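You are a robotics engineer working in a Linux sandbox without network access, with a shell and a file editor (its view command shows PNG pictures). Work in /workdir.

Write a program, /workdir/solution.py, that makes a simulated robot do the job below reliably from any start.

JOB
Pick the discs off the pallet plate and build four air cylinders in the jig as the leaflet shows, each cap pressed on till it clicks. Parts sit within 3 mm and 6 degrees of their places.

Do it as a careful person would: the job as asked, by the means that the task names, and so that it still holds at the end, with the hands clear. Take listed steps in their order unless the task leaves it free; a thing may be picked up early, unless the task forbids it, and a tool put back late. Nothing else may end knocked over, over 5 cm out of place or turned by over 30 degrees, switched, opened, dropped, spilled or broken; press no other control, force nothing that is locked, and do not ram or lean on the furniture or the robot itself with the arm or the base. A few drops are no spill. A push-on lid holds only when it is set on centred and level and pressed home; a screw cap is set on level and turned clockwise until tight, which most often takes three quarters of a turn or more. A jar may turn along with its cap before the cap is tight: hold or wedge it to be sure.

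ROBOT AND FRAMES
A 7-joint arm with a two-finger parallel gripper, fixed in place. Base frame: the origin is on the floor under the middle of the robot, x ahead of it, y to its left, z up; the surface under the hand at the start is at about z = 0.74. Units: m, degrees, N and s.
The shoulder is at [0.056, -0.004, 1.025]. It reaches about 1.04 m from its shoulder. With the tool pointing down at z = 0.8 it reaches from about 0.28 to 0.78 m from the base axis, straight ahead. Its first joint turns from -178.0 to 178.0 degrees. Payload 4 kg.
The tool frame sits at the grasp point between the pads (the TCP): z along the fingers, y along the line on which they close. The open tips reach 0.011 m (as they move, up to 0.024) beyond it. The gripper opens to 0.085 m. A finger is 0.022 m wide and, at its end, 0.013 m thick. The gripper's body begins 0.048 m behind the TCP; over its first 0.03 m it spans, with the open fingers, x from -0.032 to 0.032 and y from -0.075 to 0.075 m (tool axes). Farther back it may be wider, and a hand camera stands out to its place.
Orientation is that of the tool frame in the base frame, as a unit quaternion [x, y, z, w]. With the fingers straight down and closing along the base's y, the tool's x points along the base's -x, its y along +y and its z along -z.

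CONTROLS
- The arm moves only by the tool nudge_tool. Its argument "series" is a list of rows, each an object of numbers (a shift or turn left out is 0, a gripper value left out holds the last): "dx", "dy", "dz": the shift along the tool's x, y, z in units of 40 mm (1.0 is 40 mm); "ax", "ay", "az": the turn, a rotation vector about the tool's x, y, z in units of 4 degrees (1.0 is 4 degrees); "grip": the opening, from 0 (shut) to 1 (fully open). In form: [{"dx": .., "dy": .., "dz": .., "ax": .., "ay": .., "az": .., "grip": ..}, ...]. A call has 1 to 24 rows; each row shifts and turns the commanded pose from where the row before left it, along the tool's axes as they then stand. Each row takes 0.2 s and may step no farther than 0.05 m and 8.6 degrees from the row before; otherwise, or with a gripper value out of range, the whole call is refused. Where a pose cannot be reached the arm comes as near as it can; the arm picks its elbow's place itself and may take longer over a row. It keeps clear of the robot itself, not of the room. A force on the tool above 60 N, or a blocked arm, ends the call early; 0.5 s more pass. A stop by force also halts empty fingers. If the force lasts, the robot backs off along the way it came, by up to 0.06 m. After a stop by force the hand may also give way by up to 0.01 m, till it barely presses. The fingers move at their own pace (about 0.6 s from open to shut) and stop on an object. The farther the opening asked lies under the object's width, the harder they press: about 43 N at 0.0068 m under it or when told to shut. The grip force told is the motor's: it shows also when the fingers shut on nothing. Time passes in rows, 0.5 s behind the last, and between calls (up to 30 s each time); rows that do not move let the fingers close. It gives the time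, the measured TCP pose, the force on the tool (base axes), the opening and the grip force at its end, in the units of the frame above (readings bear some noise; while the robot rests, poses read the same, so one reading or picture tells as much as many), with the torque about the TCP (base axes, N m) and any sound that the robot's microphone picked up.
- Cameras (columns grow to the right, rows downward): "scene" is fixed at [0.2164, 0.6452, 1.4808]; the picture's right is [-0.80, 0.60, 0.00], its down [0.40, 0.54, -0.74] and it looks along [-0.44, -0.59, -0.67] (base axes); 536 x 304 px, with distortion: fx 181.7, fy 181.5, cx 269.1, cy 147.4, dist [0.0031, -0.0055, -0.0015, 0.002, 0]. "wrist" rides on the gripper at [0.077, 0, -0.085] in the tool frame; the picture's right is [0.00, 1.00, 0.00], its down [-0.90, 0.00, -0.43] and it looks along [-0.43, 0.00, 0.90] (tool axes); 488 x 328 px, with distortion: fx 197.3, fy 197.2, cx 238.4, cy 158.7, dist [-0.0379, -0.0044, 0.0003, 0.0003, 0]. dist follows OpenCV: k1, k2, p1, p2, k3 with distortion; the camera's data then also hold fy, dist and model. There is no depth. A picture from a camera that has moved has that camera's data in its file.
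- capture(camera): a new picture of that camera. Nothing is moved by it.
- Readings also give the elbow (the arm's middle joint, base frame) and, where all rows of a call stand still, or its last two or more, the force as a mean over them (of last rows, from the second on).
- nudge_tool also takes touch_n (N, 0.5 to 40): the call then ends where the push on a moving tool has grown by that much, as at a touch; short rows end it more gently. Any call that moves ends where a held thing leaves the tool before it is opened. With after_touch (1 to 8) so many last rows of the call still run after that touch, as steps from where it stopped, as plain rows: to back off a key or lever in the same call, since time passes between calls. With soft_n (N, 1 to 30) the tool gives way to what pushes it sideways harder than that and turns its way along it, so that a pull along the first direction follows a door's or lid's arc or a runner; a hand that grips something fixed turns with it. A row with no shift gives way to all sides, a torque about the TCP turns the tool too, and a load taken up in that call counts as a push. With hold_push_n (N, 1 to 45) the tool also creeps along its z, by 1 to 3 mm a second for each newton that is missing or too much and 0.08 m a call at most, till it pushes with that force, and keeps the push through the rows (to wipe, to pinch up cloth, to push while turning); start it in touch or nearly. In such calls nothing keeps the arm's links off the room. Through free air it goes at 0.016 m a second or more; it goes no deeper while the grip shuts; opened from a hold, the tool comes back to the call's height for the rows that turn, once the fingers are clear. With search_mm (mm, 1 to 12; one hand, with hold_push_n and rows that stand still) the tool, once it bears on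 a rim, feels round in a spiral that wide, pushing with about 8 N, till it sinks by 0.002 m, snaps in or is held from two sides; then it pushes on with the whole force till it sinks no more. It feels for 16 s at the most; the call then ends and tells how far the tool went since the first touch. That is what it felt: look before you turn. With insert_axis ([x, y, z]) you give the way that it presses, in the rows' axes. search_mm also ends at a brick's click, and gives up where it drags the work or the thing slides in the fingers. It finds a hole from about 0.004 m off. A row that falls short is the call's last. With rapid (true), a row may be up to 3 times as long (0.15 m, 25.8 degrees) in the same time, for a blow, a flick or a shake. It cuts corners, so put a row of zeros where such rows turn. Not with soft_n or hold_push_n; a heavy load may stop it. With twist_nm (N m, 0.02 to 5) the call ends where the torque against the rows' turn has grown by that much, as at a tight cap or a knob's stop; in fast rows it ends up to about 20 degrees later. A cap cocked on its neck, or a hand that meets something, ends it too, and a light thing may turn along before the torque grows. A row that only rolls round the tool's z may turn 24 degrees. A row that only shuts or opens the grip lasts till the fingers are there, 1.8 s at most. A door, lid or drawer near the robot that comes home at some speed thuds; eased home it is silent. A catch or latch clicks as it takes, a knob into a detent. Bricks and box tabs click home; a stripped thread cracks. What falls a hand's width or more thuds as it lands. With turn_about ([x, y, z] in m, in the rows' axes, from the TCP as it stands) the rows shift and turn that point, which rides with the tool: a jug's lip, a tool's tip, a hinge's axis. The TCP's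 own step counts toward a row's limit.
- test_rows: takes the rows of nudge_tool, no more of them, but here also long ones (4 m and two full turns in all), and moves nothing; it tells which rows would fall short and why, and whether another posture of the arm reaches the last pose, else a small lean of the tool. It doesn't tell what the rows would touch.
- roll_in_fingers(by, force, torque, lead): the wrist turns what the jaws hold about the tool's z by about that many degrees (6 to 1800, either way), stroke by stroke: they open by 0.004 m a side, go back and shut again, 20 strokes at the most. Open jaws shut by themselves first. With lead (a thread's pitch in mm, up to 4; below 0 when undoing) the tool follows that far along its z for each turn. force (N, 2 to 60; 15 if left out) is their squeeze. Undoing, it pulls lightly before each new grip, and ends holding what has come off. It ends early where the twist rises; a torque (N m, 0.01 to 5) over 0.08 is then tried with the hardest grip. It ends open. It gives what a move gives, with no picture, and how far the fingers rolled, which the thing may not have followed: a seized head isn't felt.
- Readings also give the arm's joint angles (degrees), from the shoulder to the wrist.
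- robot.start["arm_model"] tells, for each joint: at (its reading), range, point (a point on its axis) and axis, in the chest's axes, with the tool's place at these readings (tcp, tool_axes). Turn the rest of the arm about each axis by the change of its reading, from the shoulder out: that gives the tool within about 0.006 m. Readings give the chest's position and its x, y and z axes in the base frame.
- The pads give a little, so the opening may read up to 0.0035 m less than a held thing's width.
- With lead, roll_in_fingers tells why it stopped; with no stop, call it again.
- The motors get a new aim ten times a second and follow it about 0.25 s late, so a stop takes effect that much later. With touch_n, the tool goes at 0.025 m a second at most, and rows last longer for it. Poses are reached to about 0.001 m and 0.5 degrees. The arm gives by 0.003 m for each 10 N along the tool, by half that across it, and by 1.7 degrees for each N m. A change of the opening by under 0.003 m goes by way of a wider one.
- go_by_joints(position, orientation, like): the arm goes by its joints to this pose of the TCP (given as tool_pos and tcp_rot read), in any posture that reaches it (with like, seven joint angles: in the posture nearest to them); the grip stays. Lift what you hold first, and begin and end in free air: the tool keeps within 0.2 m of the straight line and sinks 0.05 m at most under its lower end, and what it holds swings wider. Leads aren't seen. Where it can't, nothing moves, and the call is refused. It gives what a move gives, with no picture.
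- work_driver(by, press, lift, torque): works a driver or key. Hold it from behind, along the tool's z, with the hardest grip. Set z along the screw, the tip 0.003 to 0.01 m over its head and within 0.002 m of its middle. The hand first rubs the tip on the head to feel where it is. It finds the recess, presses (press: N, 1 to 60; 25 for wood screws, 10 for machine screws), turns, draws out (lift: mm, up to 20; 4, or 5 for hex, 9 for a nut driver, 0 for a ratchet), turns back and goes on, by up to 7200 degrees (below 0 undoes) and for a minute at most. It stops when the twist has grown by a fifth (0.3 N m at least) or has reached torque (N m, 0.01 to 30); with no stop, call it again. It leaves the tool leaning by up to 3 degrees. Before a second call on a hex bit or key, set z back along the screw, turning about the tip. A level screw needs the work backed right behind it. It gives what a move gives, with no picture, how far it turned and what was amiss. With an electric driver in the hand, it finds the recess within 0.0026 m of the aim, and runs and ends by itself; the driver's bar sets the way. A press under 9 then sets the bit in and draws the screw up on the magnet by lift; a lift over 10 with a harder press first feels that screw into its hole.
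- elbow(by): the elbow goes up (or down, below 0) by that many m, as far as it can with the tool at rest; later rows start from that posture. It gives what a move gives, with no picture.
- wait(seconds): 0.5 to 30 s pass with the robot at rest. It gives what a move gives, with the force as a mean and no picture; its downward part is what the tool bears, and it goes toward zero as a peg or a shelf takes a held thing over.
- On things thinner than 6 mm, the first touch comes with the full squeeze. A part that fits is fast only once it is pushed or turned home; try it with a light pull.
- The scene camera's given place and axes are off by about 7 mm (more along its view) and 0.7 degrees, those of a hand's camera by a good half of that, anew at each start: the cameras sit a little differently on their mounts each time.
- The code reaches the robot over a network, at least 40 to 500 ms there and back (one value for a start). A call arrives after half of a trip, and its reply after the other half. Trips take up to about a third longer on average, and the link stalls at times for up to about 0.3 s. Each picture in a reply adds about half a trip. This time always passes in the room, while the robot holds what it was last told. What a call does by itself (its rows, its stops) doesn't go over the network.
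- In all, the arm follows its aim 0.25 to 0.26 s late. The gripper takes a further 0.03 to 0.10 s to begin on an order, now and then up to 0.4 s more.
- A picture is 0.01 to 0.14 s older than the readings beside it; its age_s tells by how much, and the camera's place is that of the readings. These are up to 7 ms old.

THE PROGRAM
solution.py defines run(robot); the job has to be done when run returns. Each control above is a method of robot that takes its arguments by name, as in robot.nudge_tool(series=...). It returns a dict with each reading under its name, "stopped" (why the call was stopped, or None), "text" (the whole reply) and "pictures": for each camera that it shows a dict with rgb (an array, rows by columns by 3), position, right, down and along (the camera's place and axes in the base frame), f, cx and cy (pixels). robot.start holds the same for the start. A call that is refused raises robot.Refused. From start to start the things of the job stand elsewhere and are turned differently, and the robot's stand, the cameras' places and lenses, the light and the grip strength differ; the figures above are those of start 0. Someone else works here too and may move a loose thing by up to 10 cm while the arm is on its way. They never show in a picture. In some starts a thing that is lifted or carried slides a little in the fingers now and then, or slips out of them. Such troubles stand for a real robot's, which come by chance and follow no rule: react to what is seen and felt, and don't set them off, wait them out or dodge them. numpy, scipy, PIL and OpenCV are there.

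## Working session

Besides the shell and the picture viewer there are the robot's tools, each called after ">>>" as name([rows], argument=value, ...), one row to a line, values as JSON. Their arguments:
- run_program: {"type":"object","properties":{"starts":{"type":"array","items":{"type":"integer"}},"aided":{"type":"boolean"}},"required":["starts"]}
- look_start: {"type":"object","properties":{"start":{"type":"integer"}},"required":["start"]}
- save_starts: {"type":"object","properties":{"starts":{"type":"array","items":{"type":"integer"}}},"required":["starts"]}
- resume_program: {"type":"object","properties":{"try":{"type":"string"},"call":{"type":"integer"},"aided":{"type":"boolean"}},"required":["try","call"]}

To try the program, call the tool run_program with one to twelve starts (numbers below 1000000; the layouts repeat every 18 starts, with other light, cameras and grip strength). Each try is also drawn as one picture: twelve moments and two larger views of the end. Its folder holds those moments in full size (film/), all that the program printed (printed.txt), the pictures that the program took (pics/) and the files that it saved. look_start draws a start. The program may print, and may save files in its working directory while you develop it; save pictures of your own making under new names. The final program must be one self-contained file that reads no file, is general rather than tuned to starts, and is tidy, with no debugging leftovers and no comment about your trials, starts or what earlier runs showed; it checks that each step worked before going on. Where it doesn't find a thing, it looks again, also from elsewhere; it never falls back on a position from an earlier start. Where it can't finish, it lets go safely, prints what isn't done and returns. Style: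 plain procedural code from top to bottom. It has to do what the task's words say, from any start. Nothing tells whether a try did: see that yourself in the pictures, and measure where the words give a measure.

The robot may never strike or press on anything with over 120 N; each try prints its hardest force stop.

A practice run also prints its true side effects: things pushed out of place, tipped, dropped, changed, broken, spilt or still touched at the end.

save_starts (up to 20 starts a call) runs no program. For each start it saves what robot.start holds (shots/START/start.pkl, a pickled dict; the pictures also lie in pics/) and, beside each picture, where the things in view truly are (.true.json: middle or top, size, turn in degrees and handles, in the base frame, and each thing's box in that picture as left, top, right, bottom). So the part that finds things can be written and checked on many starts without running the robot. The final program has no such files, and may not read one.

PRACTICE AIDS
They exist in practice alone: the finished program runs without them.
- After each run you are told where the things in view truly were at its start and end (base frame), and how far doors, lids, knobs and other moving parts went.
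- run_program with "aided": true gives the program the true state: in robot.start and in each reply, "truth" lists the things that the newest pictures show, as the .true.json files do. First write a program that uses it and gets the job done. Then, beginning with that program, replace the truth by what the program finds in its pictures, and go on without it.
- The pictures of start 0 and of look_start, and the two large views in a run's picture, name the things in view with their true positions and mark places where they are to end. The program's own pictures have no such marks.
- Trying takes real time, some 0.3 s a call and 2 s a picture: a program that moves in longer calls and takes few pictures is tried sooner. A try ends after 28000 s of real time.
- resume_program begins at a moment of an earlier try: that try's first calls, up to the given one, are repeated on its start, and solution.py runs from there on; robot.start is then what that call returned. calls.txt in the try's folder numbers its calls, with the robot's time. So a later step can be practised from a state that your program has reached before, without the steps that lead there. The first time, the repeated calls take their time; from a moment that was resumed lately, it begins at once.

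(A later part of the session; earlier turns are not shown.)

```bash
cd /workdir && sed -n 1,480p solution.py
```

```text
"""Build four air cylinders in the jig: discs, then pistons, then springs, then caps.

The hand camera finds the fixtures and the parts by fitting their shapes to pictures from several sides. Each part
is looked at again just before it is picked up and is lowered by touch. The jig is checked after every step.
Lengths are in m, angles in degrees. A part's pose is its centre and its axis, a fixture's is (x, y, yaw).
"""
from contextlib import suppress

import cv2
import numpy as np
from scipy.optimize import least_squares
from scipy.spatial.transform import Rotation

# The leaflet's cylinders 1 to 4, each from the bottom up.
CYLINDERS = [[('disc', 'red'), ('piston', 'black'), ('spring', 'silver'), ('cap', 'blue')],
             [('short disc', 'black'), ('piston', 'silver'), ('spring', 'silver'), ('cap', 'blue')],
             [('disc', 'silver'), ('piston', 'silver'), ('spring', 'silver'), ('cap', 'blue')],
             [('disc', 'red'), ('piston', 'black'), ('spring', 'silver'), ('cap', 'blue')]]
STEPS = {'disc': 0, 'short disc': 0, 'piston': 1, 'spring': 2, 'cap': 3}

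# Each part as drums (radius, from and to above its foot), and its bore (radius, mouth above its foot).
SHAPES = {'disc': [(0.02, 0, 0.025)], 'short disc': [(0.02, 0, 0.022)],
          'piston': [(0.0145, 0, 0.006), (0.0048, 0.006, 0.031)], 'spring': [(0.0075, 0, 0.011)],
          'cap': [(0.0145, 0, 0.004), (0.02, 0.004, 0.008)]}
BORES = {'disc': (0.015, 0.025), 'short disc': (0.015, 0.022), 'spring': (0.0057, 0.011), 'cap': (0.0055, 0.008)}

# Heights of the bench, of the jig and of a cylinder in it.
TABLE, JIG_TOP, POCKET_FLOOR, BORE_FLOOR, ROD_TOP = 0.74, 0.762, 0.756, 0.761, 0.792

UP = np.array([0.0, 0.0, 1.0])
RING = np.array([(np.cos(a), np.sin(a), 0) for a in np.radians(np.arange(0, 360, 15))])
SHOULDER = np.array([0.06, 0.0, 1.025])
UPPER_ARM, FOREARM, HAND = 0.421, 0.314, 0.31
FULL_OPENING = 0.085
HOME = np.array([0.48, -0.05, 1.05])
HOME_JOINTS = [0, 15, 0, 85, 0, 80, -90]

arm = {}    # the hand's state and the camera's calibration
world = {}  # the fixtures, maps and parts as last seen
rng = np.random.default_rng(0)


class Trouble(Exception):
    """A step went otherwise than planned."""


# ---------------------------------------------------------------- geometry

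def unit(v):
    return v / np.maximum(np.linalg.norm(v, axis=-1, keepdims=True), 1e-12)


def dot(a, b):
    return np.einsum('...i,...i->...', a, b)


def wrap(degrees):
    return (degrees + 180) % 360 - 180


def angle_between(a, b):
    return np.degrees(np.arccos(np.clip(dot(a, b), -1, 1)))


def ramp(value, low, high):
    return np.clip((value - low) / (high - low), 0, 1)


def grid(*values):
    """All combinations of the values, one per row."""
    return np.stack(np.meshgrid(*values, indexing='ij'), -1).reshape(-1, len(values)).astype(float)


def level_grid(centre, half, cell):
    """A level square of points."""
    steps = np.arange(-round(half / cell), round(half / cell) + 1) * cell
    return centre + grid(steps, steps, [0]).reshape(len(steps), len(steps), 3)


def slab(x0, x1, y0, y1, z, step=0.002):
    """Points on a level rectangle."""
    return grid(np.linspace(x0, x1, int((x1 - x0) / step) + 2), np.linspace(y0, y1, int((y1 - y0) / step) + 2), [z])


def drum(radius, low, high):
    """Points on the surface of an upright cylinder."""
    turn = np.radians(np.arange(0, 360, 5))
    r, z = np.vstack([grid(np.linspace(0, radius, 12), [low, high]), grid([radius], np.linspace(low, high, 14))]).T
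    return np.c_[np.outer(r, np.cos(turn)).ravel(), np.outer(r, np.sin(turn)).ravel(), np.repeat(z, len(turn))]


def outline(x0, x1, y0, y1, z, offsets):
    """Points round a level rectangle, so far outside of its edges."""
    along = np.linspace(0.12, 0.88, 5)
    return np.vstack([np.vstack([grid([x0 - d, x1 + d], y0 + (y1 - y0) * along, [z]),
                                 grid(x0 + (x1 - x0) * along, [y0 - d, y1 + d], [z])]) for d in offsets])


def placed(points, poses):
    """Points of a fixture in the base frame, for poses (x, y, yaw)."""
    x, y, yaw = np.asarray(poses, float).T[..., None]
    u, v, z = np.asarray(points, float).T
    c, s = np.cos(np.radians(yaw)), np.sin(np.radians(yaw))
    return np.stack([x + c * u - s * v, y + s * u + c * v, z + 0 * x], -1)


def frame(axis):
    """A rotation that turns z into the axis and leaves x level."""
    side = unit(np.cross(UP, axis)) if np.hypot(*axis[:2]) > 1e-6 else np.array([1.0, 0.0, 0.0])
    return np.column_stack([side, np.cross(axis, side), axis])


def height(shape):
    return SHAPES[shape][-1][2]


def surface(part):
    """Points on a part, where it is."""
    points = np.vstack([drum(*piece) for piece in SHAPES[part['shape']]]) - height(part['shape']) / 2 * UP
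    return part['pose'][:3] + points @ frame(part['pose'][3:]).T


def evolve(score, seeds, spread, rounds=14, size=200):
    """Improve the best seeds by ever smaller random changes; gives the best one and its score."""
    seeds = np.array(seeds, float)
    values = np.concatenate([score(seeds[k:k + 1000]) for k in range(0, len(seeds), 1000)])
    for k in range(rounds):
        best = np.argsort(-values)[:size // 8]
        base, plus, minus = seeds[best[rng.integers(len(best), size=(3, size))]]
        trials = base + 0.5 * (plus - minus) + rng.normal(size=base.shape) * spread * 0.75 ** k
        seeds, values = np.vstack([seeds[best], trials]), np.r_[values[best], score(trials)]
    return seeds[values.argmax()], values.max()


# ---------------------------------------------------------------- arm and gripper

def tool_rotation(yaw, lean=0.0):
    """Fingers down and closing level, the camera toward yaw; a positive lean lifts the camera."""
    yaw, lean = np.radians(np.broadcast_arrays(yaw, lean))
    x = np.stack([np.cos(yaw) * np.cos(lean), np.sin(yaw) * np.cos(lean), np.sin(lean)], -1)
    y = np.stack([np.sin(yaw), -np.cos(yaw), 0 * yaw], -1)
    return np.stack([x, y, np.cross(x, y)], -1)


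def tip_depth(opening):
    """How far the fingertips reach beyond the TCP."""
    return np.sqrt(0.057 ** 2 - (opening / 2 - 0.006) ** 2) - 0.0327


def hand_blocks(opening):
    """The hand as boxes in tool axes: two pads, two links, body, camera and wrist."""
    side, tip = opening / 2, tip_depth(opening)
    blocks = [[(-0.011, 0.011), (sign * side, sign * (side + 0.013)), (tip - 0.04, tip)] for sign in (-1, 1)]
    blocks += [[(-0.019, 0.019), (sign * (side + 0.002), sign * (side + 0.028)), (-0.06, tip - 0.04)]
               for sign in (-1, 1)]
    return blocks + [[(-0.035, 0.035), (-0.075, 0.075), (-0.08, -0.052)],
                     [(0.03, 0.1), (-0.05, 0.05), (-0.13, -0.075)],
                     [(-0.048, 0.048), (-0.048, 0.048), (-0.35, -0.08)]]


def strain(pos, rot):
    """How awkward a pose is for the arm: 0 when easy, 1 and more when out of its range."""
    along = rot[..., 2]
    wrist = pos - HAND * along - SHOULDER
    span = np.linalg.norm(wrist, axis=-1)
    outward = unit(wrist * [1, 1, 0])
    corner = (span ** 2 + FOREARM ** 2 - UPPER_ARM ** 2) / (2 * span * FOREARM)
    slope = np.arcsin(wrist[..., 2] / span) - np.arccos(np.clip(corner, -1, 1))
    forearm = outward * np.cos(slope)[..., None] + UP * np.sin(slope)[..., None]
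    hinge = np.cross(UP, outward)
    droop = 90 - angle_between(along, np.cross(hinge, forearm))
    bend, roll = angle_between(forearm, along), angle_between(hinge, -rot[..., 1])
    return np.max([0 * span, (span - 0.64) / 0.08, (0.30 - span) / 0.052, (bend - 95) / 15,
                   (roll - 115) / 45, (30 - droop) / 25], 0)


def path(pos0, rot0, pos1, rot1, step=0.04):
    """Poses along a straight line; the tool turns the way round that the last joint allows."""
    flip = Rotation.from_rotvec([np.pi, 0, 0])
    ends = []
    for pos, rot in ((pos0, rot0), (pos1, rot1)):
        swing = unit(np.cross(-UP, rot[:, 2])) * angle_between(-UP, rot[:, 2])
        side = Rotation.from_rotvec(-swing, degrees=True).apply(rot[:, 0])
        bearing = np.degrees(np.arctan2(pos[1], pos[0] - SHOULDER[0]))
        yaw = bearing + wrap(np.degrees(np.arctan2(side[1], side[0])) - bearing)
        ends.append(np.r_[pos, swing, yaw])
    change = ends[1] - ends[0]
    turn = np.linalg.norm(change[3:6]) + abs(change[6])
    count = int(np.ceil(max(np.linalg.norm(change[:3]) / step, turn / 8.2, 1)))
    poses = np.linspace(ends[0], ends[1], count + 1)
    rots = (Rotation.from_rotvec(poses[:, 3:6], degrees=True)
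            * Rotation.from_rotvec(poses[:, 6:] * UP, degrees=True) * flip)
    return poses[:, :3], rots.as_matrix()


def note(reply):
    """Keep the readings of a reply."""
    arm['pos'] = np.array(reply['tool_pos'], float)
    arm['rot'] = Rotation.from_quat(reply['tcp_rot']).as_matrix()
    arm['opening'] = reply['grip_width']
    arm['joints'] = np.array(reply['joint angles'])
    arm['clicks'] += sum(line.startswith('heard') and 'snap' in line for line in reply['text'].split('\n'))
    return reply


def act(robot, control, **arguments):
    try:
        return note(getattr(robot, control)(**arguments))
    except robot.Refused as refusal:
        raise Trouble(str(refusal)) from refusal


def arrived(pos, rot):
    """Keep a pose as the commanded one; a share of what the readings show corrects its slow drift."""
    twist = Rotation.from_matrix(arm['rot'] @ rot.T).as_rotvec()
    arm['aim'] = pos + 0.2 * np.clip(arm['pos'] - pos, -0.002, 0.002)
    arm['aim_rot'] = Rotation.from_rotvec(0.2 * twist).as_matrix() @ rot


def move(robot, pos, rot=None, step=0.04, touch=None):
    """Go straight to a pose; with touch (N), stop at a contact and return whether there was one."""
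    start, pos = arm['aim'], np.array(pos, float)
    rot = arm['aim_rot'] if rot is None else rot
    points, rots = path(start, arm['aim_rot'], pos, rot, step)
    shifts = np.einsum('nji,nj->ni', rots[:-1], np.diff(points, axis=0)) / 0.04
    turns = Rotation.from_matrix(rots[:-1].transpose(0, 2, 1) @ rots[1:]).as_rotvec(degrees=True) / 4
    rows = [dict(zip(('dx', 'dy', 'dz', 'ax', 'ay', 'az'), row)) for row in np.c_[shifts, turns].tolist()]
    options = {'touch_n': touch} if touch else {}
    for first in range(0, len(rows), 24):
        stopped = act(robot, 'nudge_tool', series=rows[first:first + 24], **options)['stopped']
        if stopped:
            break
    if stopped and touch and 'as much as was asked' in stopped:
        way = unit(pos - start)
        arrived(start + way * dot(arm['pos'] - start, way), rot)
        return True
    if stopped or np.linalg.norm(arm['pos'] - pos) > 0.008 or np.abs(arm['rot'] - rot).max() > 0.06:
        arm['aim'], arm['aim_rot'] = arm['pos'], arm['rot']
        raise Trouble(stopped or 'the arm fell short of its aim')
    arrived(pos, rot)
    return False


def grip(robot, opening):
    act(robot, 'nudge_tool', series=[{'grip': float(np.clip(opening / FULL_OPENING, 0, 1))}])


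def go_home(robot):
    """Go by the joints to a high pose with the elbow up, which also fixes the commanded pose."""
    rot = tool_rotation(-90)
    act(robot, 'go_by_joints', position=HOME.tolist(), orientation=Rotation.from_matrix(rot).as_quat().tolist(),
        like=HOME_JOINTS)
    arm['aim'], arm['aim_rot'] = HOME, rot


# ---------------------------------------------------------------- fixtures, each in its own frame

def sloped(points):
    """Points lifted onto the leaning leaflet."""
    return points + points[:, :1] * LEAFLET_SLOPE * UP


# Rectangles are (x0, x1, y0, y1, z). A look lists points, a colour class and whether it is wanted there.
BENCH = (-0.2, 0.42, -0.55, 0.55, TABLE)
JIG_BASE = (-0.0905, 0.08, -0.0875, 0.0875, 0.756)
STRIPE = (-0.09, -0.08, -0.0595, 0.0595, 0.7565)
POCKETS, POCKET_RADIUS = grid([-0.038, 0.038], [0.038, -0.038], [JIG_TOP]), 0.022
JIG_MARKS = np.vstack([POCKETS + [-0.028, 0.027, 0], grid([-0.085], STRIPE[2:4], STRIPE[4:])])
JIG_LOOK = [(outline(*STRIPE, [-0.0007, -0.0015, -0.004]), 'yellow', 1),
            (outline(*STRIPE, [0.0007, 0.0015, 0.004]), 'yellow', -1),
            (outline(*JIG_BASE, [-0.005, -0.02, -0.04]), 'green', -1),
            (outline(*JIG_BASE, [0.012, 0.03]), 'green', 1),
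            (np.vstack([pocket + POCKET_RADIUS * RING for pocket in POCKETS]), 'edge', 1)]

TRAY = (-0.1, 0.1, -0.11, 0.11, 0.748)
PEGS = np.vstack([np.c_[grid([x], [-0.078, -0.026, 0.026, 0.078], TRAY[4:]), [size] * 4]
                  for x, size in ((0.001, (0.0048, 0.006)), (0.064, (0.009, 0.011)), (0.064, (0.005, 0.016)))])
TRAY_LABELS = [(x - 0.005, x + 0.005, -0.026, 0.026) for x in (-0.088, -0.021, 0.032)]
TRAY_SCREWS = [(x - 0.004, x + 0.004, y - 0.004, y + 0.004) for x in (-0.093, 0.093) for y in (-0.103, 0.103)]
TRAY_LOOK = [(outline(*TRAY, [-0.001, -0.003, -0.008, -0.03, -0.06]), 'cream', 1),
             (outline(*TRAY, [-0.001, -0.002]), 'green', -1),
             (outline(*TRAY, [0.001, 0.002, 0.008, 0.025]), 'green', 1)]

PALLET = (-0.0575, 0.0575, -0.0925, 0.0925, 0.789)
NESTS = grid([-0.031, 0.031], [-0.063, 0.063], [0.786])
PALLET_LOOK = [(outline(*PALLET, [-0.002, -0.008, -0.03]), 'green', -1),
               (outline(*PALLET, [0.002, 0.008, 0.03]), 'green', 1),
               (outline(*PALLET, [-0.005]), 'cream', -1),
               *[(np.vstack([nest + z * UP + radius * RING for nest in NESTS[:2] for z in (0.005, 0.024)]), 'red', 1)
                 for radius in (0.014, 0.019)]]

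LEAFLET_SLOPE, LEAFLET_HALF, LEAFLET_DEPTH, LEAFLET_TOP = 1.88, 0.21, 0.2, 1.005
LEAFLET_EDGE = np.linspace(-0.19, 0.19, 9)
LEAFLET_LOOK = [(sloped(np.vstack([grid([0.001, 0.003], LEAFLET_EDGE, [TABLE]),
                                   grid([0.003, 0.01, 0.02, 0.04, 0.06], [-0.207, 0.207], [TABLE])])), 'green', -1),
                (grid([-0.003, -0.012], LEAFLET_EDGE, [TABLE]), 'green', 1),
                (grid([-0.003, 0.005], [-0.235, -0.22, -0.214, 0.214, 0.22, 0.235], [TABLE]), 'green', 1),
                (sloped(grid([0.002, 0.03, 0.06, 0.09], [-0.205, -0.07, 0.07, 0.205], [TABLE])), 'pale', 1)]


# ---------------------------------------------------------------- hand camera

MAT_COLOUR = np.array([-0.23, 0.0, -0.16], np.float32)


def camera_axes(picture):
    return Rotation.from_matrix(np.column_stack([picture[k] for k in ('right', 'down', 'along')])).as_matrix()


def set_up_camera(start):
    """Take the camera's nominal mount from the start's readings."""
    picture = start['pictures']['wrist']
    axes = camera_axes(picture)
    arm['mount_pos'] = axes.T @ (picture['position'] - arm['pos'])
    arm['mount_rot'] = arm['rot'].T @ axes
    arm['mount_error'] = np.zeros(6)


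def capture(robot):
    act(robot, 'wait', seconds=0.5)
    picture = robot.capture(camera='wrist')['pictures']['wrist']
    return {**make_view(picture, arm['pos'], arm['opening']), 'stand': (arm['aim'], arm['aim_rot'])}


def colour_cast(tone):
    """How far the green mat's colour in a picture is from its plain colour."""
    red, green, blue = tone.transpose(2, 0, 1)
    mat = (2 * green - red - blue > 0.24) & (np.abs(red - blue) < 0.3) & (green > 4.2)
    return np.median((tone - green[..., None])[mat], 0) - MAT_COLOUR if mat.sum() > 2000 else 0


def make_view(picture, pos, opening):
    """A picture with its camera's data, its colour classes and the part that the fingers leave free."""
    axes = camera_axes(picture)
    tone = np.log(cv2.GaussianBlur(picture['rgb'].astype(np.float32), (0, 0), 0.6) + 12)
    if 'cast' not in arm:
        arm['cast'] = colour_cast(tone)
    tone -= arm['cast']
    view = {'axes': axes, 'pos': pos + axes @ arm['mount_pos'], 'source': (picture, pos, opening),
            'lens': np.r_[[picture[k] for k in ('f', 'fy', 'cx', 'cy')], picture['dist']].tolist(),
            'tone': tone, 'shade': np.exp(tone) / 255}
    red, green, blue = tone.transpose(2, 0, 1)
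    view['green'] = ramp(green - red, 0.1, 0.17) * ramp(green - blue, 0.03, 0.1)
    view['cream'] = ramp(green - blue, 0.06, 0.11) * ramp(np.abs(green - red), 0.15, 0.08) * ramp(green, 4.5, 4.9)
    if 'tray' in world:
        view['cream'] *= covered(view, [placed(slab(*TRAY, 0.01), world['tray'])])
    view['pale'] = ramp(green - red, 0.17, 0.1) * ramp(red, 4.5, 4.9)
    view['yellow'] = ramp(np.minimum(red, green) - blue, 0.35, 0.7)
    view['blue'] = ramp(blue - red, 0.15, 0.45)
    view['red'] = ramp(red - green, 0.2, 0.5)
    view['black'] = ramp(tone.max(2), 4.6, 4.2)
    view['plain'] = np.zeros_like(red)
    slopes = [cv2.Sobel(view['shade'], -1, *order, scale=1 / 8) for order in ((1, 0), (0, 1))]
    view['edge'] = np.tanh(np.sqrt(np.square(slopes).sum((0, 3))) / 0.08)
    view['odd'] = oddness(view, picture['rgb'])
    free = np.ones(red.shape, np.uint8)
    for block in hand_blocks(opening)[:4] + [[(-0.02, 0.02), (-0.075, 0.075), (-0.08, -0.048)]]:
        corners = project(view, pos + grid(*block) @ arm['mount_rot'] @ axes.T)
        cv2.fillConvexPoly(free, cv2.convexHull(np.clip(corners, -3000, 3000).astype(np.int32)), 0)
    view['free'] = cv2.erode(free, np.ones((9, 9)), borderValue=0).astype(np.float32)
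    return view


def oddness(view, rgb):
    """Where a view may show a silver or black part: grey but no glare, finely patterned, or dark on a label."""
    grey = 1 - np.max([view[name] for name in ('green', 'cream', 'blue', 'red')], 0)
    brightness = view['tone'][..., 1].copy()
    pattern = np.sqrt(np.abs(cv2.cornerMinEigenVal(brightness, 5)))
    odd = np.maximum(grey * ramp(rgb.max(2).astype(np.float32), 252, 240), ramp(pattern, 0.02, 0.06))
    if 'tray' in world:
        labels = covered(view, [placed(slab(*label, TRAY[4]), world['tray']) for label in TRAY_LABELS]) > 0
        plain = brightness[view['cream'] > 0.5]
        blurred = np.log(255 * cv2.GaussianBlur(view['shade'][..., 1], (0, 0), 1.5))
        odd[labels] = ramp(blurred - (np.median(plain) if len(plain) else 5.5), -0.25, -0.55)[labels]
    return odd.astype(np.float32)


def eye(view):
    """The camera's place and axes, with the error of its mount taken out."""
    error = arm['mount_error']
    return view['pos'] + view['axes'] @ error[:3], view['axes'] @ Rotation.from_rotvec(error[3:]).as_matrix()


def project(view, points):
    pos, axes = eye(view)
    fx, fy, cx, cy, k1, k2, p1, p2, k3 = view['lens']
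    local = (points - pos.astype(points.dtype)) @ axes.astype(points.dtype)
    depth = np.maximum(local[..., 2], 1e-4)
    x, y = local[..., 0] / depth, local[..., 1] / depth
    r = np.minimum(x * x + y * y, 3.0)
    gain = 1 + r * (k1 + r * (k2 + r * k3))
    return np.stack([fx * (x * gain + 2 * p1 * x * y + p2 * (r + 2 * x * x)) + cx,
                     fy * (y * gain + 2 * p2 * x * y + p1 * (r + 2 * y * y)) + cy], -1)


def sample(image, pixels):
    """The image's values at a table of pixel places; 0 outside of it."""
    return cv2.remap(image, np.clip(pixels, -9, 9999).astype(np.float32), None, cv2.INTER_LINEAR)


def covered(view, solids):
    """The part of a view that convex solids, given by their points, cover."""
    mask = np.zeros(view['tone'].shape[:2], np.float32)
    size = np.array(mask.shape[::-1])
    for points in solids:
        pixels = project(view, points)
        pixels = pixels[(np.abs(pixels - size / 2) < 0.7 * size).all(1)]
        if len(pixels) > 2:
            cv2.fillConvexPoly(mask, cv2.convexHull(np.rint(pixels).astype(np.int32)), 1)
    return cv2.dilate(mask, np.ones((3, 3)))


# ---------------------------------------------------------------- finding the fixtures

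def find_fixture(views, marks, region):
    """The pose (x, y, yaw) at which the marks (points, colour, wanted or not) fit best, and how well."""
    def score(poses):
        total = 0
        for points, colour, sign in marks:
            votes, seen = 0, 0
            for view in views:
                pixels = project(view, placed(points, poses))
                free = sample(view['free'], pixels)
                votes, seen = votes + free * (2 * sample(view[colour], pixels) - 1), seen + free
            total = total + sign * (votes / (seen + 0.2)).mean(1)
        return total / len(marks)

    count = int(np.clip(np.prod(np.ptp(region, axis=0)[:2]) * 15000, 500, 8000))
    return evolve(score, rng.uniform(*region, (count, 3)), [0.01, 0.01, 4], 16)


def track_mark(view, reference, point):
    """The pixel at which a view shows what the reference shows at a point of the jig, or None."""
    cell, reach = 0.00025, 12
    patches = []
    for source, half in ((view, 0.005 + reach * cell), (reference, 0.005)):
        pixels = project(source, level_grid(point, half, cell))
        if sample(source['free'], pixels).mean() < 0.9:
            return None
        red, _, blue = sample(source['tone'], pixels).transpose(2, 0, 1)
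        patches.append(red - blue if point[2] < JIG_TOP - 0.003 else red.copy())
    match = cv2.matchTemplate(*patches, cv2.TM_CCOEFF_NORMED)
    peak = np.array(np.unravel_index(match.argmax(), match.shape))
    if match.max() < 0.65 or np.abs(peak - reach).max() == reach:
        return None
    lines = match[peak[0] - 1:peak[0] + 2, peak[1]], match[peak[0], peak[1] - 1:peak[1] + 2]
    fine = [(c - a) / (4 * b - 2 * a - 2 * c) for a, b, c in lines]
    return project(view, point + np.r_[peak + fine - reach, 0] * cell)


def adjust_mount(sightings, marks):
    """Fit the camera's mount and the marks' places to sightings (view, mark's number, pixel)."""
    def misfit(x):
        arm['mount_error'], points = x[:6], x[6:].reshape(-1, 3)
        return np.concatenate([project(view, points[k]) - pixel for view, k, pixel in sightings]
                              + [x[:3] / 0.02, x[3:6] / 0.03, (points - JIG_MARKS)[:, 2] / 0.002])

    fit = least_squares(misfit, np.r_[arm['mount_error'], marks.ravel()], loss='soft_l1', f_scale=0.3, x_scale='jac')
    arm['mount_error'] = fit.x[:6]
    return fit.x[6:].reshape(-1, 3), np.median(np.abs(fit.fun[:2 * len(sightings)]))


def calibrate(views):
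    """Find the error of the camera's mount at which all views agree on the jig; tells whether they do."""
    for reach in (0.02, 0.008):
        near = world['jig'] + np.outer([-1, 1], [reach, reach, 3])
        poses = [find_fixture([view], JIG_LOOK, near)[0] for view in views]
        sightings = [(view, k, pixel) for view, pose in zip(views, poses)
                     for k, pixel in enumerate(project(view, placed(JIG_MARKS, pose)))]
        marks, _ = adjust_mount(sightings, placed(JIG_MARKS, world['jig']))
        world['jig'] = find_fixture(views, JIG_LOOK, near)[0]
    for _ in range(2):
        sightings = []
        for k, mark in enumerate(marks):
            tracks = [[(view, k, track_mark(view, reference, mark)) for view in views] for reference in views]
            sightings += max(([s for s in track if s[2] is not None] for track in tracks), key=len)
        if len(sightings) < 3 * len(marks):
            return False
        marks, misfit = adjust_mount(sightings, marks)
    return misfit < 0.25
```

```bash
cd /workdir && sed -n 481,1030p solution.py
```

```text
# ---------------------------------------------------------------- height maps and travel

MAP_CORNER, MAP_SHAPE, MAP_CELL = np.array([0.0, -0.9]), (1300, 1700), 0.001


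def cells(points):
    index = np.rint((points[..., :2] - MAP_CORNER) / MAP_CELL).astype(int)
    return np.clip(index[..., 0], 0, MAP_SHAPE[0] - 1), np.clip(index[..., 1], 0, MAP_SHAPE[1] - 1)


def widened(heights, margin):
    size = 2 * round(margin / MAP_CELL) + 1
    form = cv2.MORPH_ELLIPSE if size < 16 else cv2.MORPH_RECT
    return cv2.dilate(heights, cv2.getStructuringElement(form, (size, size)))


def painted(heights, points):
    heights = heights.copy()
    np.maximum.at(heights, cells(points), points[:, 2].astype(np.float32))
    return heights


def map_fixtures():
    """Height maps of the bench with the fixtures found so far, and the fixtures as convex pieces."""
    sheet = sloped(slab(0, LEAFLET_DEPTH, -LEAFLET_HALF, LEAFLET_HALF, TABLE + 0.01))
    pieces = {'jig': [slab(*JIG_BASE), slab(-0.076, 0.076, -0.076, 0.076, JIG_TOP)],
              'tray': [slab(*TRAY)] + [drum(radius, 0, tall) + (x, y, z) for x, y, z, radius, tall in PEGS]
              + [slab(*screw, TRAY[4]) for screw in TRAY_SCREWS],
              'pallet': [slab(*PALLET), slab(-0.05, 0.05, -0.115, 0.115, 0.748)],
              'leaflet': [np.minimum(sheet, LEAFLET_TOP)]}
    pieces = {name: [placed(piece, world[name]) for piece in group] for name, group in pieces.items() if name in world}
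    limits = [slab(BENCH[1] if 'leaflet' in world else 0.16, 0.6, -0.7, 0.7, LEAFLET_TOP),
              slab(BENCH[0], BENCH[1], -0.85, BENCH[2] - 0.05, 0.8)]
    if 'pallet' not in world:
        limits.append(slab(-0.06, 0.14, 0.13, 0.38, 0.815))
    plates = pieces['jig'] + pieces.get('tray', [])[:1] + pieces.get('pallet', [])
    everything = sum(pieces.values(), [placed(np.vstack(limits), world['jig'])])
    for name, group in (('floor', plates), ('ground', everything)):
        heights = painted(np.full(MAP_SHAPE, TABLE, np.float32), np.vstack(group))
        world[name] = cv2.morphologyEx(heights, cv2.MORPH_CLOSE, np.ones((3, 3)))
    for pocket in placed(POCKETS, world['jig']):
        hollow = level_grid(pocket, POCKET_RADIUS, MAP_CELL / 2)
        world['floor'][cells(hollow[np.linalg.norm(hollow - pocket, axis=-1) < POCKET_RADIUS])] = JIG_BASE[4]
    world['pieces'] = {name: [footed(piece) for piece in group[name == 'tray':]] for name, group in pieces.items()}


def footed(points):
    """A few of a piece's points, and the same ones down on what it stands on."""
    rim = points[cv2.convexHull(points[:, :2].astype(np.float32), returnPoints=False)[:, 0]]
    points = np.vstack([rim, points[::1 + len(points) // 500]])
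    foot = TRAY[4] if np.ptp(points[:, :2], axis=0).max() < 0.08 else TABLE
    return np.vstack([points, points * [1, 1, 0] + foot * UP])


def hand_points(opening):
    """Points on the pads and points on the rest of the hand, in tool axes."""
    groups, steps = [], [(0.006, 0.007, 0.014)] * 2 + [(0.014, 0.014, 0.03)] * 4 + [(0.05,) * 3]
    for block, step in zip(hand_blocks(opening), steps):
        groups.append(grid(*[np.linspace(a, b, int(np.ceil(abs(b - a) / s)) + 1) for (a, b), s in zip(block, step)]))
    return np.vstack(groups[:2]), np.vstack(groups[2:])


def headroom(heights, points, pos, rot):
    """For each pose, how far the tool's points could sink before they meet the map."""
    spots = pos[:, None] + points @ rot.transpose(0, 2, 1)
    return (spots[..., 2] - heights[cells(spots)]).min(1)


def obstacles(without=None):
    points = [surface(part) for part in world['parts'] if part is not without]
    return painted(world['ground'], np.vstack(points)) if points else world['ground']


def travel(robot, pos, rot, load=None):
    """Go to a pose by the lowest way that keeps the hand and its load clear."""
    heights = widened(obstacles(load), 0.012)
    points = np.vstack(hand_points(arm['opening']))
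    if load:
        points = np.vstack([points, surface({**load, 'pose': load['in_hand']})[::17]])
    start, start_rot = arm['aim'], arm['aim_rot']
    spots, rots = path(start, start_rot, pos, rot, 0.01)
    effort = strain(spots, rots)
    bearable = max(effort[0], effort[-1], 0.7) + 0.05
    if abs(arm['joints'][2]) > 35:
        act(robot, 'elbow', by=0.3)
    if headroom(heights, points, spots, rots).min() > 0.015 and effort.max() < bearable:
        move(robot, pos, rot)
        return
    halfway = rots[len(rots) // 2]
    upright = tool_rotation(np.degrees(np.arctan2(halfway[0, 1], -halfway[1, 1])))
    routes = []
    inward = min(start[0], pos[0], world['jig'][0] + 0.04)
    for via in ((start + pos) / 2, np.r_[inward, start[1:]], np.r_[inward, pos[1:]]):
        for via_rot in (halfway, upright, rot, start_rot):
            legs = [path(start, start_rot, via, via_rot, 0.01), path(via, via_rot, pos, rot, 0.01)]
            way, turns = (np.concatenate(pieces) for pieces in zip(*legs))
            level = (way[:, 2] - headroom(heights, points, way, turns)).max() + 0.012
            way[:, 2] = np.maximum(way[:, 2], level)
            cost = level + 0.0005 * len(way) + 2 * max(strain(way, turns).max() - bearable, 0)
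            routes.append((cost, level, via, via_rot))
    _, level, via, via_rot = min(routes, key=lambda route: route[0])
    for spot, turn in ((start, start_rot), (via, via_rot), (pos, rot)):
        spot = np.r_[spot[:2], max(spot[2], level)]
        if np.abs(spot - arm['aim']).max() > 0.002 or np.abs(turn - arm['aim_rot']).max() > 0.01:
            move(robot, spot, turn)
    if level > pos[2] or np.abs(pos - arm['aim']).max() > 0.001:
        move(robot, pos, rot)


def look(robot, target, distance, earlier=(), yaw=None):
    """Take a picture of a point from a free pose, at an angle to the earlier views."""
    options = grid(np.arange(-180, 180, 15), [-15, 0, 15, 30, 45, 60], [0, 0.3], [1, 1.25, 1.6])
    yaws, leans, offsets, stretch = options.T
    rot = tool_rotation(yaws, leans)
    sight = unit(np.stack([0 * offsets, -offsets, 1 + 0 * offsets], -1))
    toward = np.einsum('nij,nj->ni', rot @ arm['mount_rot'], sight)
    eyes = target - toward * (distance * stretch)[:, None]
    pos = eyes - rot @ (arm['mount_rot'] @ arm['mount_pos'])
    heights = obstacles()
    rays = target - toward[:, None] * np.linspace(0.035, distance, 40)[:, None]
    now = np.degrees(np.arctan2(arm['aim_rot'][1, 0], arm['aim_rot'][0, 0]))
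    cost = (2 * strain(pos, rot) + 10 * (strain(pos, rot) > 0.8) + 2 * (stretch - 1) + np.abs(leans) / 90 + offsets / 2
            + np.abs(angle_between(-toward, UP) - 28) / 40
            + (np.abs(yaws - now) / 400 if yaw is None else np.abs(wrap(yaws - yaw)) / 45)
            + 5 * (rays[..., 2] < heights[cells(rays)]).any(1)
            + 100 * (headroom(widened(heights, 0.015), np.vstack(hand_points(arm['opening'])), pos, rot) < 0.016))
    for view in earlier:
        cost += 2 * ramp(angle_between(toward, unit(target - view['pos'])), 48, 0)
    best = cost.argmin()
    if cost[best] >= 10:
        raise Trouble('no place to look from')
    travel(robot, pos[best], rot[best])
    return capture(robot)


# ---------------------------------------------------------------- fitting parts to pictures

# The slope of a part's axis when it lies on its side.
LYING = {'disc': 0, 'short disc': 0, 'piston': -0.38}


def edge_table(shape):
    """Samples of a shape's edges as rows: radius, height, angle, which face (0 for a flank), length, is a bore."""
    drums, rows = SHAPES[shape], []
    rims = [(radius, z, face, 0) for radius, low, high in drums for z, face in ((low, -1), (high, 1))
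            if not any(other[0] > radius and z in other[1:] for other in drums)]
    if shape in BORES:
        rims.append((*BORES[shape], 1, 1))
    if shape in ('spring', 'cap'):
        rims.append((BORES[shape][0], 0, -1, 1))
    for radius, z, face, bore in rims:
        count = 32 if radius > 0.01 else 16
        arc = 2 * np.pi / count
        rows += [(radius, z, arc * (k + 0.5), face, arc * radius, bore) for k in range(count)]
    for radius, low, high in drums:
        count = int(np.ceil((high - low) / 0.003))
        rows += [(radius, low + (k + 0.5) * (high - low) / count, side, 0, (high - low) / count, 0)
                 for side in (-1, 1) for k in range(count)]
    return np.array(rows).T


EDGES = {shape: edge_table(shape).astype(np.float32) for shape in SHAPES}


def contour(shape, poses, origin, step):
    """A shape's edges as seen from a place: points just inside and outside, visible lengths, which are outline."""
    radius, z, angle, face, length, bore = EDGES[shape]
    middle = height(shape) / 2
    axis, to_eye = unit(poses[:, 3:]), origin - poses[:, :3]
    front = unit(to_eye - dot(to_eye, axis)[:, None] * axis)
    basis = np.stack([front, np.cross(axis, front), axis], 1).astype(np.float32)
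    span, rise = (dot(to_eye, way)[:, None].astype(np.float32) for way in (front, axis))
    flank, above = face == 0, rise + middle - z
    angle = np.where(flank, angle * np.arccos(radius / np.maximum(span, radius)), angle)
    cos, sin = np.cos(angle), np.sin(angle)
    lean = span * cos - radius
    wall, lid = (lean > 0) & (bore == 0), face * above > 0
    seen = np.where(flank, span > radius, wall | lid)
    for other, low, high in SHAPES[shape]:
        t = (np.clip(z, low, high) - z) / (above + 1e-9)
        seen &= (t <= 0) | (np.hypot((1 - t) * radius * cos + t * span, (1 - t) * radius * sin) > other)
    size = np.where(flank, span, np.hypot(above, lean)) + 1e-9
    sign = np.sign(above - face * lean)
    outward, upward = np.where(flank, 1, sign * above / size), np.where(flank, 0, -sign * lean / size)
    rings = [(radius + d * outward, z - middle + d * upward) for d in (-step, step)]
    inside, outside = (np.stack([r * cos, r * sin, level], -1) @ basis + poses[:, None, :3].astype(np.float32)
                       for r, level in rings)
    return inside, outside, seen * length * size / np.hypot(span, rise), (flank | (wall != lid)) & (bore == 0)


def likeness(shape, cue, poses, views, width):
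    """How well the views show a part's edges, and its colour inside of them, at each pose."""
    total, weight = 0, 1e-9
    for view in views:
        origin = eye(view)[0]
        step = float(width * np.linalg.norm(poses[0, :3] - origin) / view['lens'][0])
        inside, outside, lengths, outer = contour(shape, poses, origin, step)
        inside, outside = project(view, inside), project(view, outside)
        inner, around = sample(view['shade'], inside), sample(view['shade'], outside)
        contrast = np.sqrt(dot(inner - around, inner - around))
        value = (contrast / (contrast + 0.04 + 0.09 * (inner + around)[..., 1]) - 0.25
                 + 0.5 * outer * (sample(view[cue], inside) - sample(view[cue], outside)))
        free = sample(view['free'], outside)
        total, weight = total + (lengths * free * value).sum(1), weight + max(free.mean(), 0.3)
    return total / weight / (4 * np.pi * max(SHAPES[shape])[0])


def depth_below(shape, axes):
    """How far a part's lowest point lies under its centre, for each direction of its axis."""
    drums, upward = SHAPES[shape], unit(axes)[..., 2]
    return np.max([radius * np.sqrt(1 - upward ** 2 + 1e-12) - (z - drums[-1][2] / 2) * upward
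                   for radius, low, high in drums for z in (low, high)], 0)


def fit_place(shape, cue, views, near, floor, reach, axis=UP):
    """The best pose of a part that rests on a floor with its axis as given, and its likeness."""
    def poses(spots):
        return np.c_[spots, np.tile(np.r_[floor + depth_below(shape, axis), axis], (len(spots), 1))]

    steps = np.linspace(-reach, reach, 2 * int(reach / 0.0015) + 1)
    seeds = near[:2] + grid(steps, steps)
    spot = seeds[likeness(shape, cue, poses(seeds), views, 1.5).argmax()]
    spot, value = evolve(lambda x: likeness(shape, cue, poses(x), views, 0.8),
                         spot + rng.normal(0, 0.001, (40, 2)), 0.0005, 6, 40)
    return poses(spot[None])[0], value


def fit_leaning(shape, cue, views, near, reach, floors):
    """The best pose of a part that rests in any attitude on one of the floors, and its likeness."""
    def score(poses, width):
        gaps = poses[:, 2] - depth_below(shape, poses[:, 3:]) - np.array(floors)[:, None]
        return (likeness(shape, cue, poses, views, width) + 20 * np.minimum(gaps.max(0), 0)
                - 20 * np.minimum(np.abs(gaps).min(0), 0.003) - 0.02 * (poses[:, 5] < -0.5))

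    axes = unit(rng.normal(size=(1500, 3)) + UP * rng.choice([0, 2, 6], (1500, 1)))
    if shape in LYING:
        axes[:500] = unit(unit(axes[:500] * [1, 1, 0]) + LYING[shape] * UP)
    spots = near[:2] + rng.normal(0, reach / 1.6, (1500, 2))
    seeds = np.c_[spots, rng.choice(floors, 1500) + depth_below(shape, axes), axes]
    spread = np.repeat([0.0015, 0.15], 3)
    pose, _ = evolve(lambda x: score(x, 1.6), seeds, spread, 8, 200)
    centre, axis = pose[:3], unit(pose[3:])
    guesses = [np.r_[centre, axis]]
    if shape not in ('piston', 'spring'):
        guesses.append(np.r_[centre + 0.004 * (shape == 'cap') * axis, -axis])
    fits = [evolve(lambda x: score(x, 0.8), guess + rng.normal(size=(160, 6)) * spread / 2, spread / 4, 12, 80)
            for guess in guesses]
    pose, value = max(fits, key=lambda fit: fit[1])
    return np.r_[pose[:3], unit(pose[3:])], value


def best_views(views, point, count=4):
    """The nearest of the views in which nothing hides a point."""
    ranked = []
    for view in views:
        ray = np.linspace(point + 0.02 * UP, view['pos'], 60)
        free = sample(view['free'], project(view, (point + 0.012 * RING)[None])).mean()
        over_floor, over_ground = (ray[:, 2] > world[name][cells(ray)] for name in ('floor', 'ground'))
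        if free > 0.7 and over_floor.all() and over_ground[8:].all():
            ranked.append((np.linalg.norm(point - view['pos']) / free, len(ranked), view))
    return [view for _, _, view in sorted(ranked)[:count]]


def coil_axis(views, centre):
    """The direction of a spring's axis, from the stripes that its coils show in the views."""
    axes, misfit = unit(rng.normal(size=(4000, 3))), 0
    patch = level_grid(np.zeros(3), 0.007, 0.00035)
    weight = np.exp(-dot(patch, patch) / 0.004 ** 2)
    for view in views:
        plane = frame(unit(centre - eye(view)[0]))
        detail = np.log(view['source'][0]['rgb'][..., 1].astype(np.float32) + 12)
        detail -= cv2.GaussianBlur(detail, (0, 0), 1.0)
        pixels = project(view, centre + patch @ plane.T).astype(np.float32)
        down, across = np.gradient(cv2.remap(detail, pixels, None, cv2.INTER_CUBIC))
        slope = down + 1j * across
        slope /= np.abs(slope) + 0.3 * np.abs(slope).mean() + 1e-9
        stripes = (weight * slope ** 2).sum() / ((weight * np.abs(slope) ** 2).sum() + 1e-9)
        misfit = misfit + np.abs(stripes - 0.7 * (axes @ plane @ [1, 1j, 0]) ** 2) ** 2
    return axes[misfit.argmin()]


def fit_part(shape, cue, views, near, reach):
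    """A part of that shape near a point: upright, unless another attitude fits clearly better."""
    floors = np.unique(world['floor'][cells(near + np.vstack([0.022 * RING, 0.008 * RING]))]).astype(float)

    def resting(axis):
        return max((fit_place(shape, cue, views, near, floor, reach, axis) for floor in floors), key=lambda fit: fit[1])

    pose, value = resting(UP)
    if shape not in ('piston', 'spring'):
        pose, value = max((pose, value), resting(-UP), key=lambda fit: fit[1])
    other, better = fit_leaning(shape, cue, views, near, reach, floors)
    least_tilt = 3
    if shape == 'spring':
        other[3:] *= np.sign(other[5])
        least_tilt, coils = 15, coil_axis(views, pose[:3])
        if abs(coils[2]) < 0.55:
            (pose, value), better = resting(unit(coils * [1, 1, 0])), 0
    if better > value + (0.04 if angle_between(other[3:], pose[3:]) > least_tilt else 0.1):
        pose, value = other, better
    return {'shape': shape, 'pose': pose, 'likeness': value}


def stains(views, cue, solids, region, radius, level):
    """Places at a level over the bench at which the views agree on a colour that the solids don't explain."""
    (x0, y0), (x1, y1) = region
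    xs, ys = np.arange(x0, x1, 0.002), np.arange(y0, y1, 0.002)
    points = grid(xs, ys, [0]).reshape(len(xs), len(ys), 3)
    points[..., 2] = world['floor'][cells(points)] + level
    votes, seen, most = 0, 0, 1e-6
    for view in views:
        pixels = project(view, points.astype(np.float32))
        weight = np.linalg.norm(points - view['pos'], axis=-1) ** -3
        mask = weight * sample(view['free'] * (1 - covered(view, solids)), pixels)
        votes, seen = votes + mask * sample(view[cue], pixels), seen + mask
        most = most + weight * sample(view['free'], pixels)
    votes, seen = (cv2.GaussianBlur(layer / most, (0, 0), radius / 0.004) for layer in (votes, seen))
    share = votes / (seen + 0.1) * on_bench(points, 0.008)
    size = 2 * int(radius / 0.002) + 1
    peaks = (share > 0.3) & (share == cv2.dilate(share, np.ones((size, size))))
    order = np.argsort(-share[peaks])
    return zip(points[peaks][order], share[peaks][order])


def on_bench(points, margin):
    x, y, yaw = world['jig']
    local = (points - [x, y, 0]) @ Rotation.from_rotvec(yaw * UP, degrees=True).as_matrix()[:, :2]
    return ((local > np.add(BENCH[0:3:2], margin)) & (local < np.subtract(BENCH[1:4:2], margin))).all(-1)


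# ---------------------------------------------------------------- finding the parts

CUES = {'red': 'red', 'black': 'black', 'silver': 'plain', 'blue': 'blue'}


def tint(shape, pose, views):
    """Whether a disc or piston at that pose is red, black or silver."""
    inside, percentile, darkest = 0.014 * RING, 50, 3.9
    if shape == 'piston':
        across = [-0.0025, 0, 0.0025]
        inside, percentile, darkest = grid(across, across, np.linspace(-0.006, 0.012, 10)), 25, 4.2
    tones = [sample(view['tone'], project(view, pose[:3] + inside[None] @ frame(pose[3:]).T))[0] for view in views]
    red, green, _ = np.median(np.percentile(tones, percentile, axis=1), 0)
    return 'red' if red - green > 0.35 else 'black' if green < darkest else 'silver'


def overlap(part, other):
    """Whether a part can't be there beside another one."""
    reach = max(SHAPES[part['shape']][0][0], SHAPES[other['shape']][0][0])
    return (np.linalg.norm(part['pose'][:2] - other['pose'][:2]) < reach
            and ('built' not in other or STEPS[other['shape']] == STEPS[part['shape']]))


def over_jig(part):
    return np.abs(part['pose'][:2] - world['jig'][:2]).max() < 0.085


def disc_shape(colour):
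    return 'short disc' if colour == 'black' else 'disc'


def fit_disc(views, spot, others):
    """A silver or black disc near a point: of the colour that the other discs lack, or else of the one it shows."""
    disc = fit_part('disc', 'odd', views, spot, 0.01)
    known = {other['colour'] for other in others if STEPS[other['shape']] == 0}
    colour = 'silver' if 'black' in known else 'black' if 'silver' in known else tint('disc', disc['pose'], views)
    if colour == 'black':
        disc = max((fit_part('short disc', cue, views, disc['pose'][:3], 0.005) for cue in ('odd', 'black')),
                   key=lambda part: part['likeness'])
    return {**disc, 'colour': colour}


def pallet_discs(views, region, reach):
    """The discs that seem to stand on the pallet, within reach of its nests."""
    found = []
    for nest in placed(NESTS, world['pallet']):
        close = best_views(views, nest + 0.02 * UP)
        if close and (region[0] - reach < nest[:2]).all() and (nest[:2] < region[1] + reach).all():
            pose = max((fit_place('disc', cue, close, nest, nest[2], reach) for cue in ('red', 'black', 'plain')),
                       key=lambda fit: fit[1])[0]
            colour = tint('disc', pose, close)
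            floor = nest[2] if np.abs(pose[:2] - nest[:2]).max() < 0.008 else PALLET[4]
            pose, value = fit_place(disc_shape(colour), CUES[colour], close, pose, floor, 0.003)
            found.append({'shape': disc_shape(colour), 'colour': colour, 'pose': pose, 'likeness': value})
    return found


def find_parts(views, region, on_jig=False):
    """Replace what is known of the loose parts in a region by what the views show."""
    low, high = np.array(region)

    def in_sight(part):
        centre = part['pose'][:3]
        return ((low + 0.01 < centre[:2]).all() and (centre[:2] < high - 0.01).all()
                and len(best_views(views, centre)) > 1
                and (on_jig or not over_jig(part) or part['colour'] in ('red', 'blue')))

    parts = [part for part in world['parts'] if 'built' in part or not in_sight(part)]

    def add(candidates, least):
        for part in sorted(candidates, key=lambda part: -part['likeness']):
            margin = 0.006 if part['likeness'] > 0.26 else 0.02
            room = on_bench(part['pose'][:3], margin) and not any(overlap(part, other) for other in parts)
            leniency = 0.025 * world['searches'] * (STEPS[part['shape']] == world['step'])
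            if room and part['likeness'] > least - leniency:
                parts.append(part)

    def spots(cue, radius, level):
        if cue == 'odd':
            fixtures = [name for name in world['pieces'] if not (on_jig and name == 'jig')]
            known = [part for part in parts if not (on_jig and 'built' in part)]
        else:
            fixtures, known = ['leaflet'], [part for part in parts if part['colour'] == cue]
        solids = [piece for name in fixtures for piece in world['pieces'][name]]
        solids += [surface(part)[::7] for part in known]
        return [(spot, share, close) for spot, share in stains(views, cue, solids, region, radius, level)
                if len(close := best_views(views, spot)) > (cue == 'odd')]

    def disc_missing():
        return sum(STEPS[part['shape']] == 0 and (part['likeness'] > 0.23 or 'built' in part) for part in parts) < 4

    for reach, least in ((0.005, 0.17), (0.045, 0.21)):
        if disc_missing() and (reach < 0.01 or world['disc_lost']):
            add(pallet_discs(views, (low, high), reach), least)
    for shape, colour, level in (('cap', 'blue', 0.005), ('disc', 'red', 0.018)):
        add([{**fit_part(shape, colour, close, spot, 0.008), 'colour': colour}
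             for spot, _, close in spots(colour, 0.02, level)], 0.22)
    candidates = []
    if world['step'] == 0:
        discs = [(fit_disc(close, spot, parts), share)
                 for spot, share, close in spots('odd', 0.02, 0.021) if share > 0.58]
        add([disc for disc, share in discs if share > 0.66], 0.21)
        candidates = [{**disc, 'likeness': disc['likeness'] + 0.06} for disc, _ in discs if abs(disc['pose'][5]) < 0.15]
    for spot, share, close in spots('odd', 0.008, 0.005):
        if np.linalg.norm(placed(PEGS[:, :3], world['tray'])[:, :2] - spot[:2], axis=1).min() < 0.006:
            continue
        piston = fit_part('piston', 'odd', close, spot, 0.008)
        piston['likeness'] += (share - 0.72) / 3
        candidates.append({**piston, 'colour': tint('piston', piston['pose'], close)})
        if share > 0.55 and piston['likeness'] < 0.3:
            spring = fit_part('spring', 'odd', close, spot, 0.005)
            spring['likeness'] += min(share - 0.78, 0) / 2 + 0.06 * (share > 0.76 and piston['likeness'] < 0.08)
            candidates.append({**spring, 'colour': 'silver'})
    add([part for part in candidates if part['colour'] != 'red'], 0.19)
    world['parts'] = parts


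def changes(view, earlier):
    """Where a view of the jig differs from an earlier one from the same place."""
    corners = level_grid(np.r_[world['jig'][:2], JIG_TOP + 0.01], 0.06, 0.06).reshape(-1, 3)
    warp = cv2.findHomography(project(earlier, corners), project(view, corners))[0]
    before = cv2.warpPerspective(earlier['tone'], warp, view['free'].shape[::-1], borderMode=cv2.BORDER_REPLICATE)
    before += np.median((view['tone'] - before)[covered(view, world['pieces']['jig']) > 0], 0)
    square = np.ones((3, 3))
    excess = np.maximum(view['tone'] - cv2.dilate(before, square), cv2.erode(before, square) - view['tone']).max(2)
    return cv2.morphologyEx(ramp(excess, 0.05, 0.15), cv2.MORPH_CLOSE, square)


def bench_point(x, y):
    """A point on the bench, given from the middle of the jig."""
    return placed([(x, y, 0.755)], world['jig'])[0]


def pictures(robot, stops, distance):
    """Views of points (x, y from the jig, camera's yaw), as far as they can be had."""
    views = []
    for x, y, yaw in stops:
        try:
            views.append(look(robot, bench_point(x, y), distance, yaw=yaw))
        except Trouble:
            regain(robot)
    return views


def look_round(robot, target, distance, count):
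    """Views of a point from several sides."""
    views = []
    for _ in range(count):
        views.append(look(robot, target, distance, views))
    return views


def locate(robot, name, marks, views, region, stops):
    """Find a fixture in the views, or else in further ones."""
    for attempt in range(4):
        pose, value = find_fixture(views, marks, region)
        if value > 0.55:
            world[name] = pose
            return
        views += pictures(robot, stops + rng.normal(0, [0.04, 0.1, 25], (len(stops), 3)), 0.3)
    raise Trouble(f'the {name} was not found')


def find_jig(robot):
    """Find the jig from high up, then set the camera's mount right on views of it from all round."""
    seen = []
    for shift, yaw in ((0, -90), (0, 90), (0.2, 90), (-0.2, -90), (0.2, -60), (-0.2, 60), (0.1, -110), (-0.1, 110)):
        move(robot, HOME + [0, shift, 0], tool_rotation(yaw))
        pose, value = find_fixture([capture(robot)], JIG_LOOK, ([0.3, -0.35, -30], [0.85, 0.35, 30]))
        if value > 0.3:
            alike = [other for other in seen if (np.abs(other - pose) < [0.035, 0.035, 5]).all()]
            seen.append(pose)
            if alike:
                world['jig'] = (pose + alike[0]) / 2
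                break
    else:
        raise Trouble('the jig was not found')
    map_fixtures()
    for attempt in range(3):
        views = [look(robot, bench_point(0, 0), distance + 0.02 * attempt, yaw=yaw)
                 for yaw, distance in ((90, 0.27), (115, 0.19), (50, 0.19), (0, 0.19), (-60, 0.27), (-115, 0.19))]
        if calibrate(views):
            world['before'] = [views[1], *views[3:]]
            return views
    raise Trouble('the views of the jig do not agree')


def survey(robot):
    """Find the fixtures and the parts."""
    near_strip = np.array([(-0.03, -0.44, 90), (-0.03, -0.29, 90), (-0.05, -0.14, 90),
                           (-0.03, 0.13, 90), (0.03, 0.28, 90)])
    views = find_jig(robot) + pictures(robot, near_strip, 0.25)
    jig = world['jig']
    around = jig - [0.3, 0.6, 30], jig + [0.4, 0.6, 30]
    locate(robot, 'tray', TRAY_LOOK, views, around, near_strip[:3])
    locate(robot, 'pallet', PALLET_LOOK, views, around, near_strip[3:])
    locate(robot, 'leaflet', LEAFLET_LOOK, views, (jig + [0.1, -0.3, -20], jig + [0.35, 0.3, 20]), near_strip[2:])
    map_fixtures()
    views = [make_view(*view['source']) for view in views]
    views += pictures(robot, [(0.1, 0.1, -90), (0.1, -0.12, -90), (0.05, -0.26, -90), (0.05, -0.4, -90),
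                              (0.27, -0.3, -30), (0.27, -0.45, 30)], 0.24)
    find_parts(views, (jig[:2] + BENCH[0:3:2], jig[:2] + [BENCH[1], 0.4]))


def search_bench(robot):
    """Look over the whole bench anew, from other places than before."""
    ys = [-0.45, -0.3, -0.15, 0.05, 0.25, 0.45]
    stops = np.vstack([grid([-0.08], ys, [90]), grid([0.1], ys[::-1], [-90]),
                       (0.28, -0.3, -30), (0.28, -0.45, 30), (0.28, 0.42, 0)])
    views = pictures(robot, stops + rng.normal(0, [0.02, 0.03, 20], (len(stops), 3)), 0.23)
    find_parts(views, (world['jig'][:2] + BENCH[0:3:2], world['jig'][:2] + BENCH[1:4:2]))


def search_near(robot, point, distance, half, count=3):
    """Look at a place from several sides and find the parts round it."""
    find_parts(look_round(robot, point, distance, count), (point[:2] - half, point[:2] + half))
```

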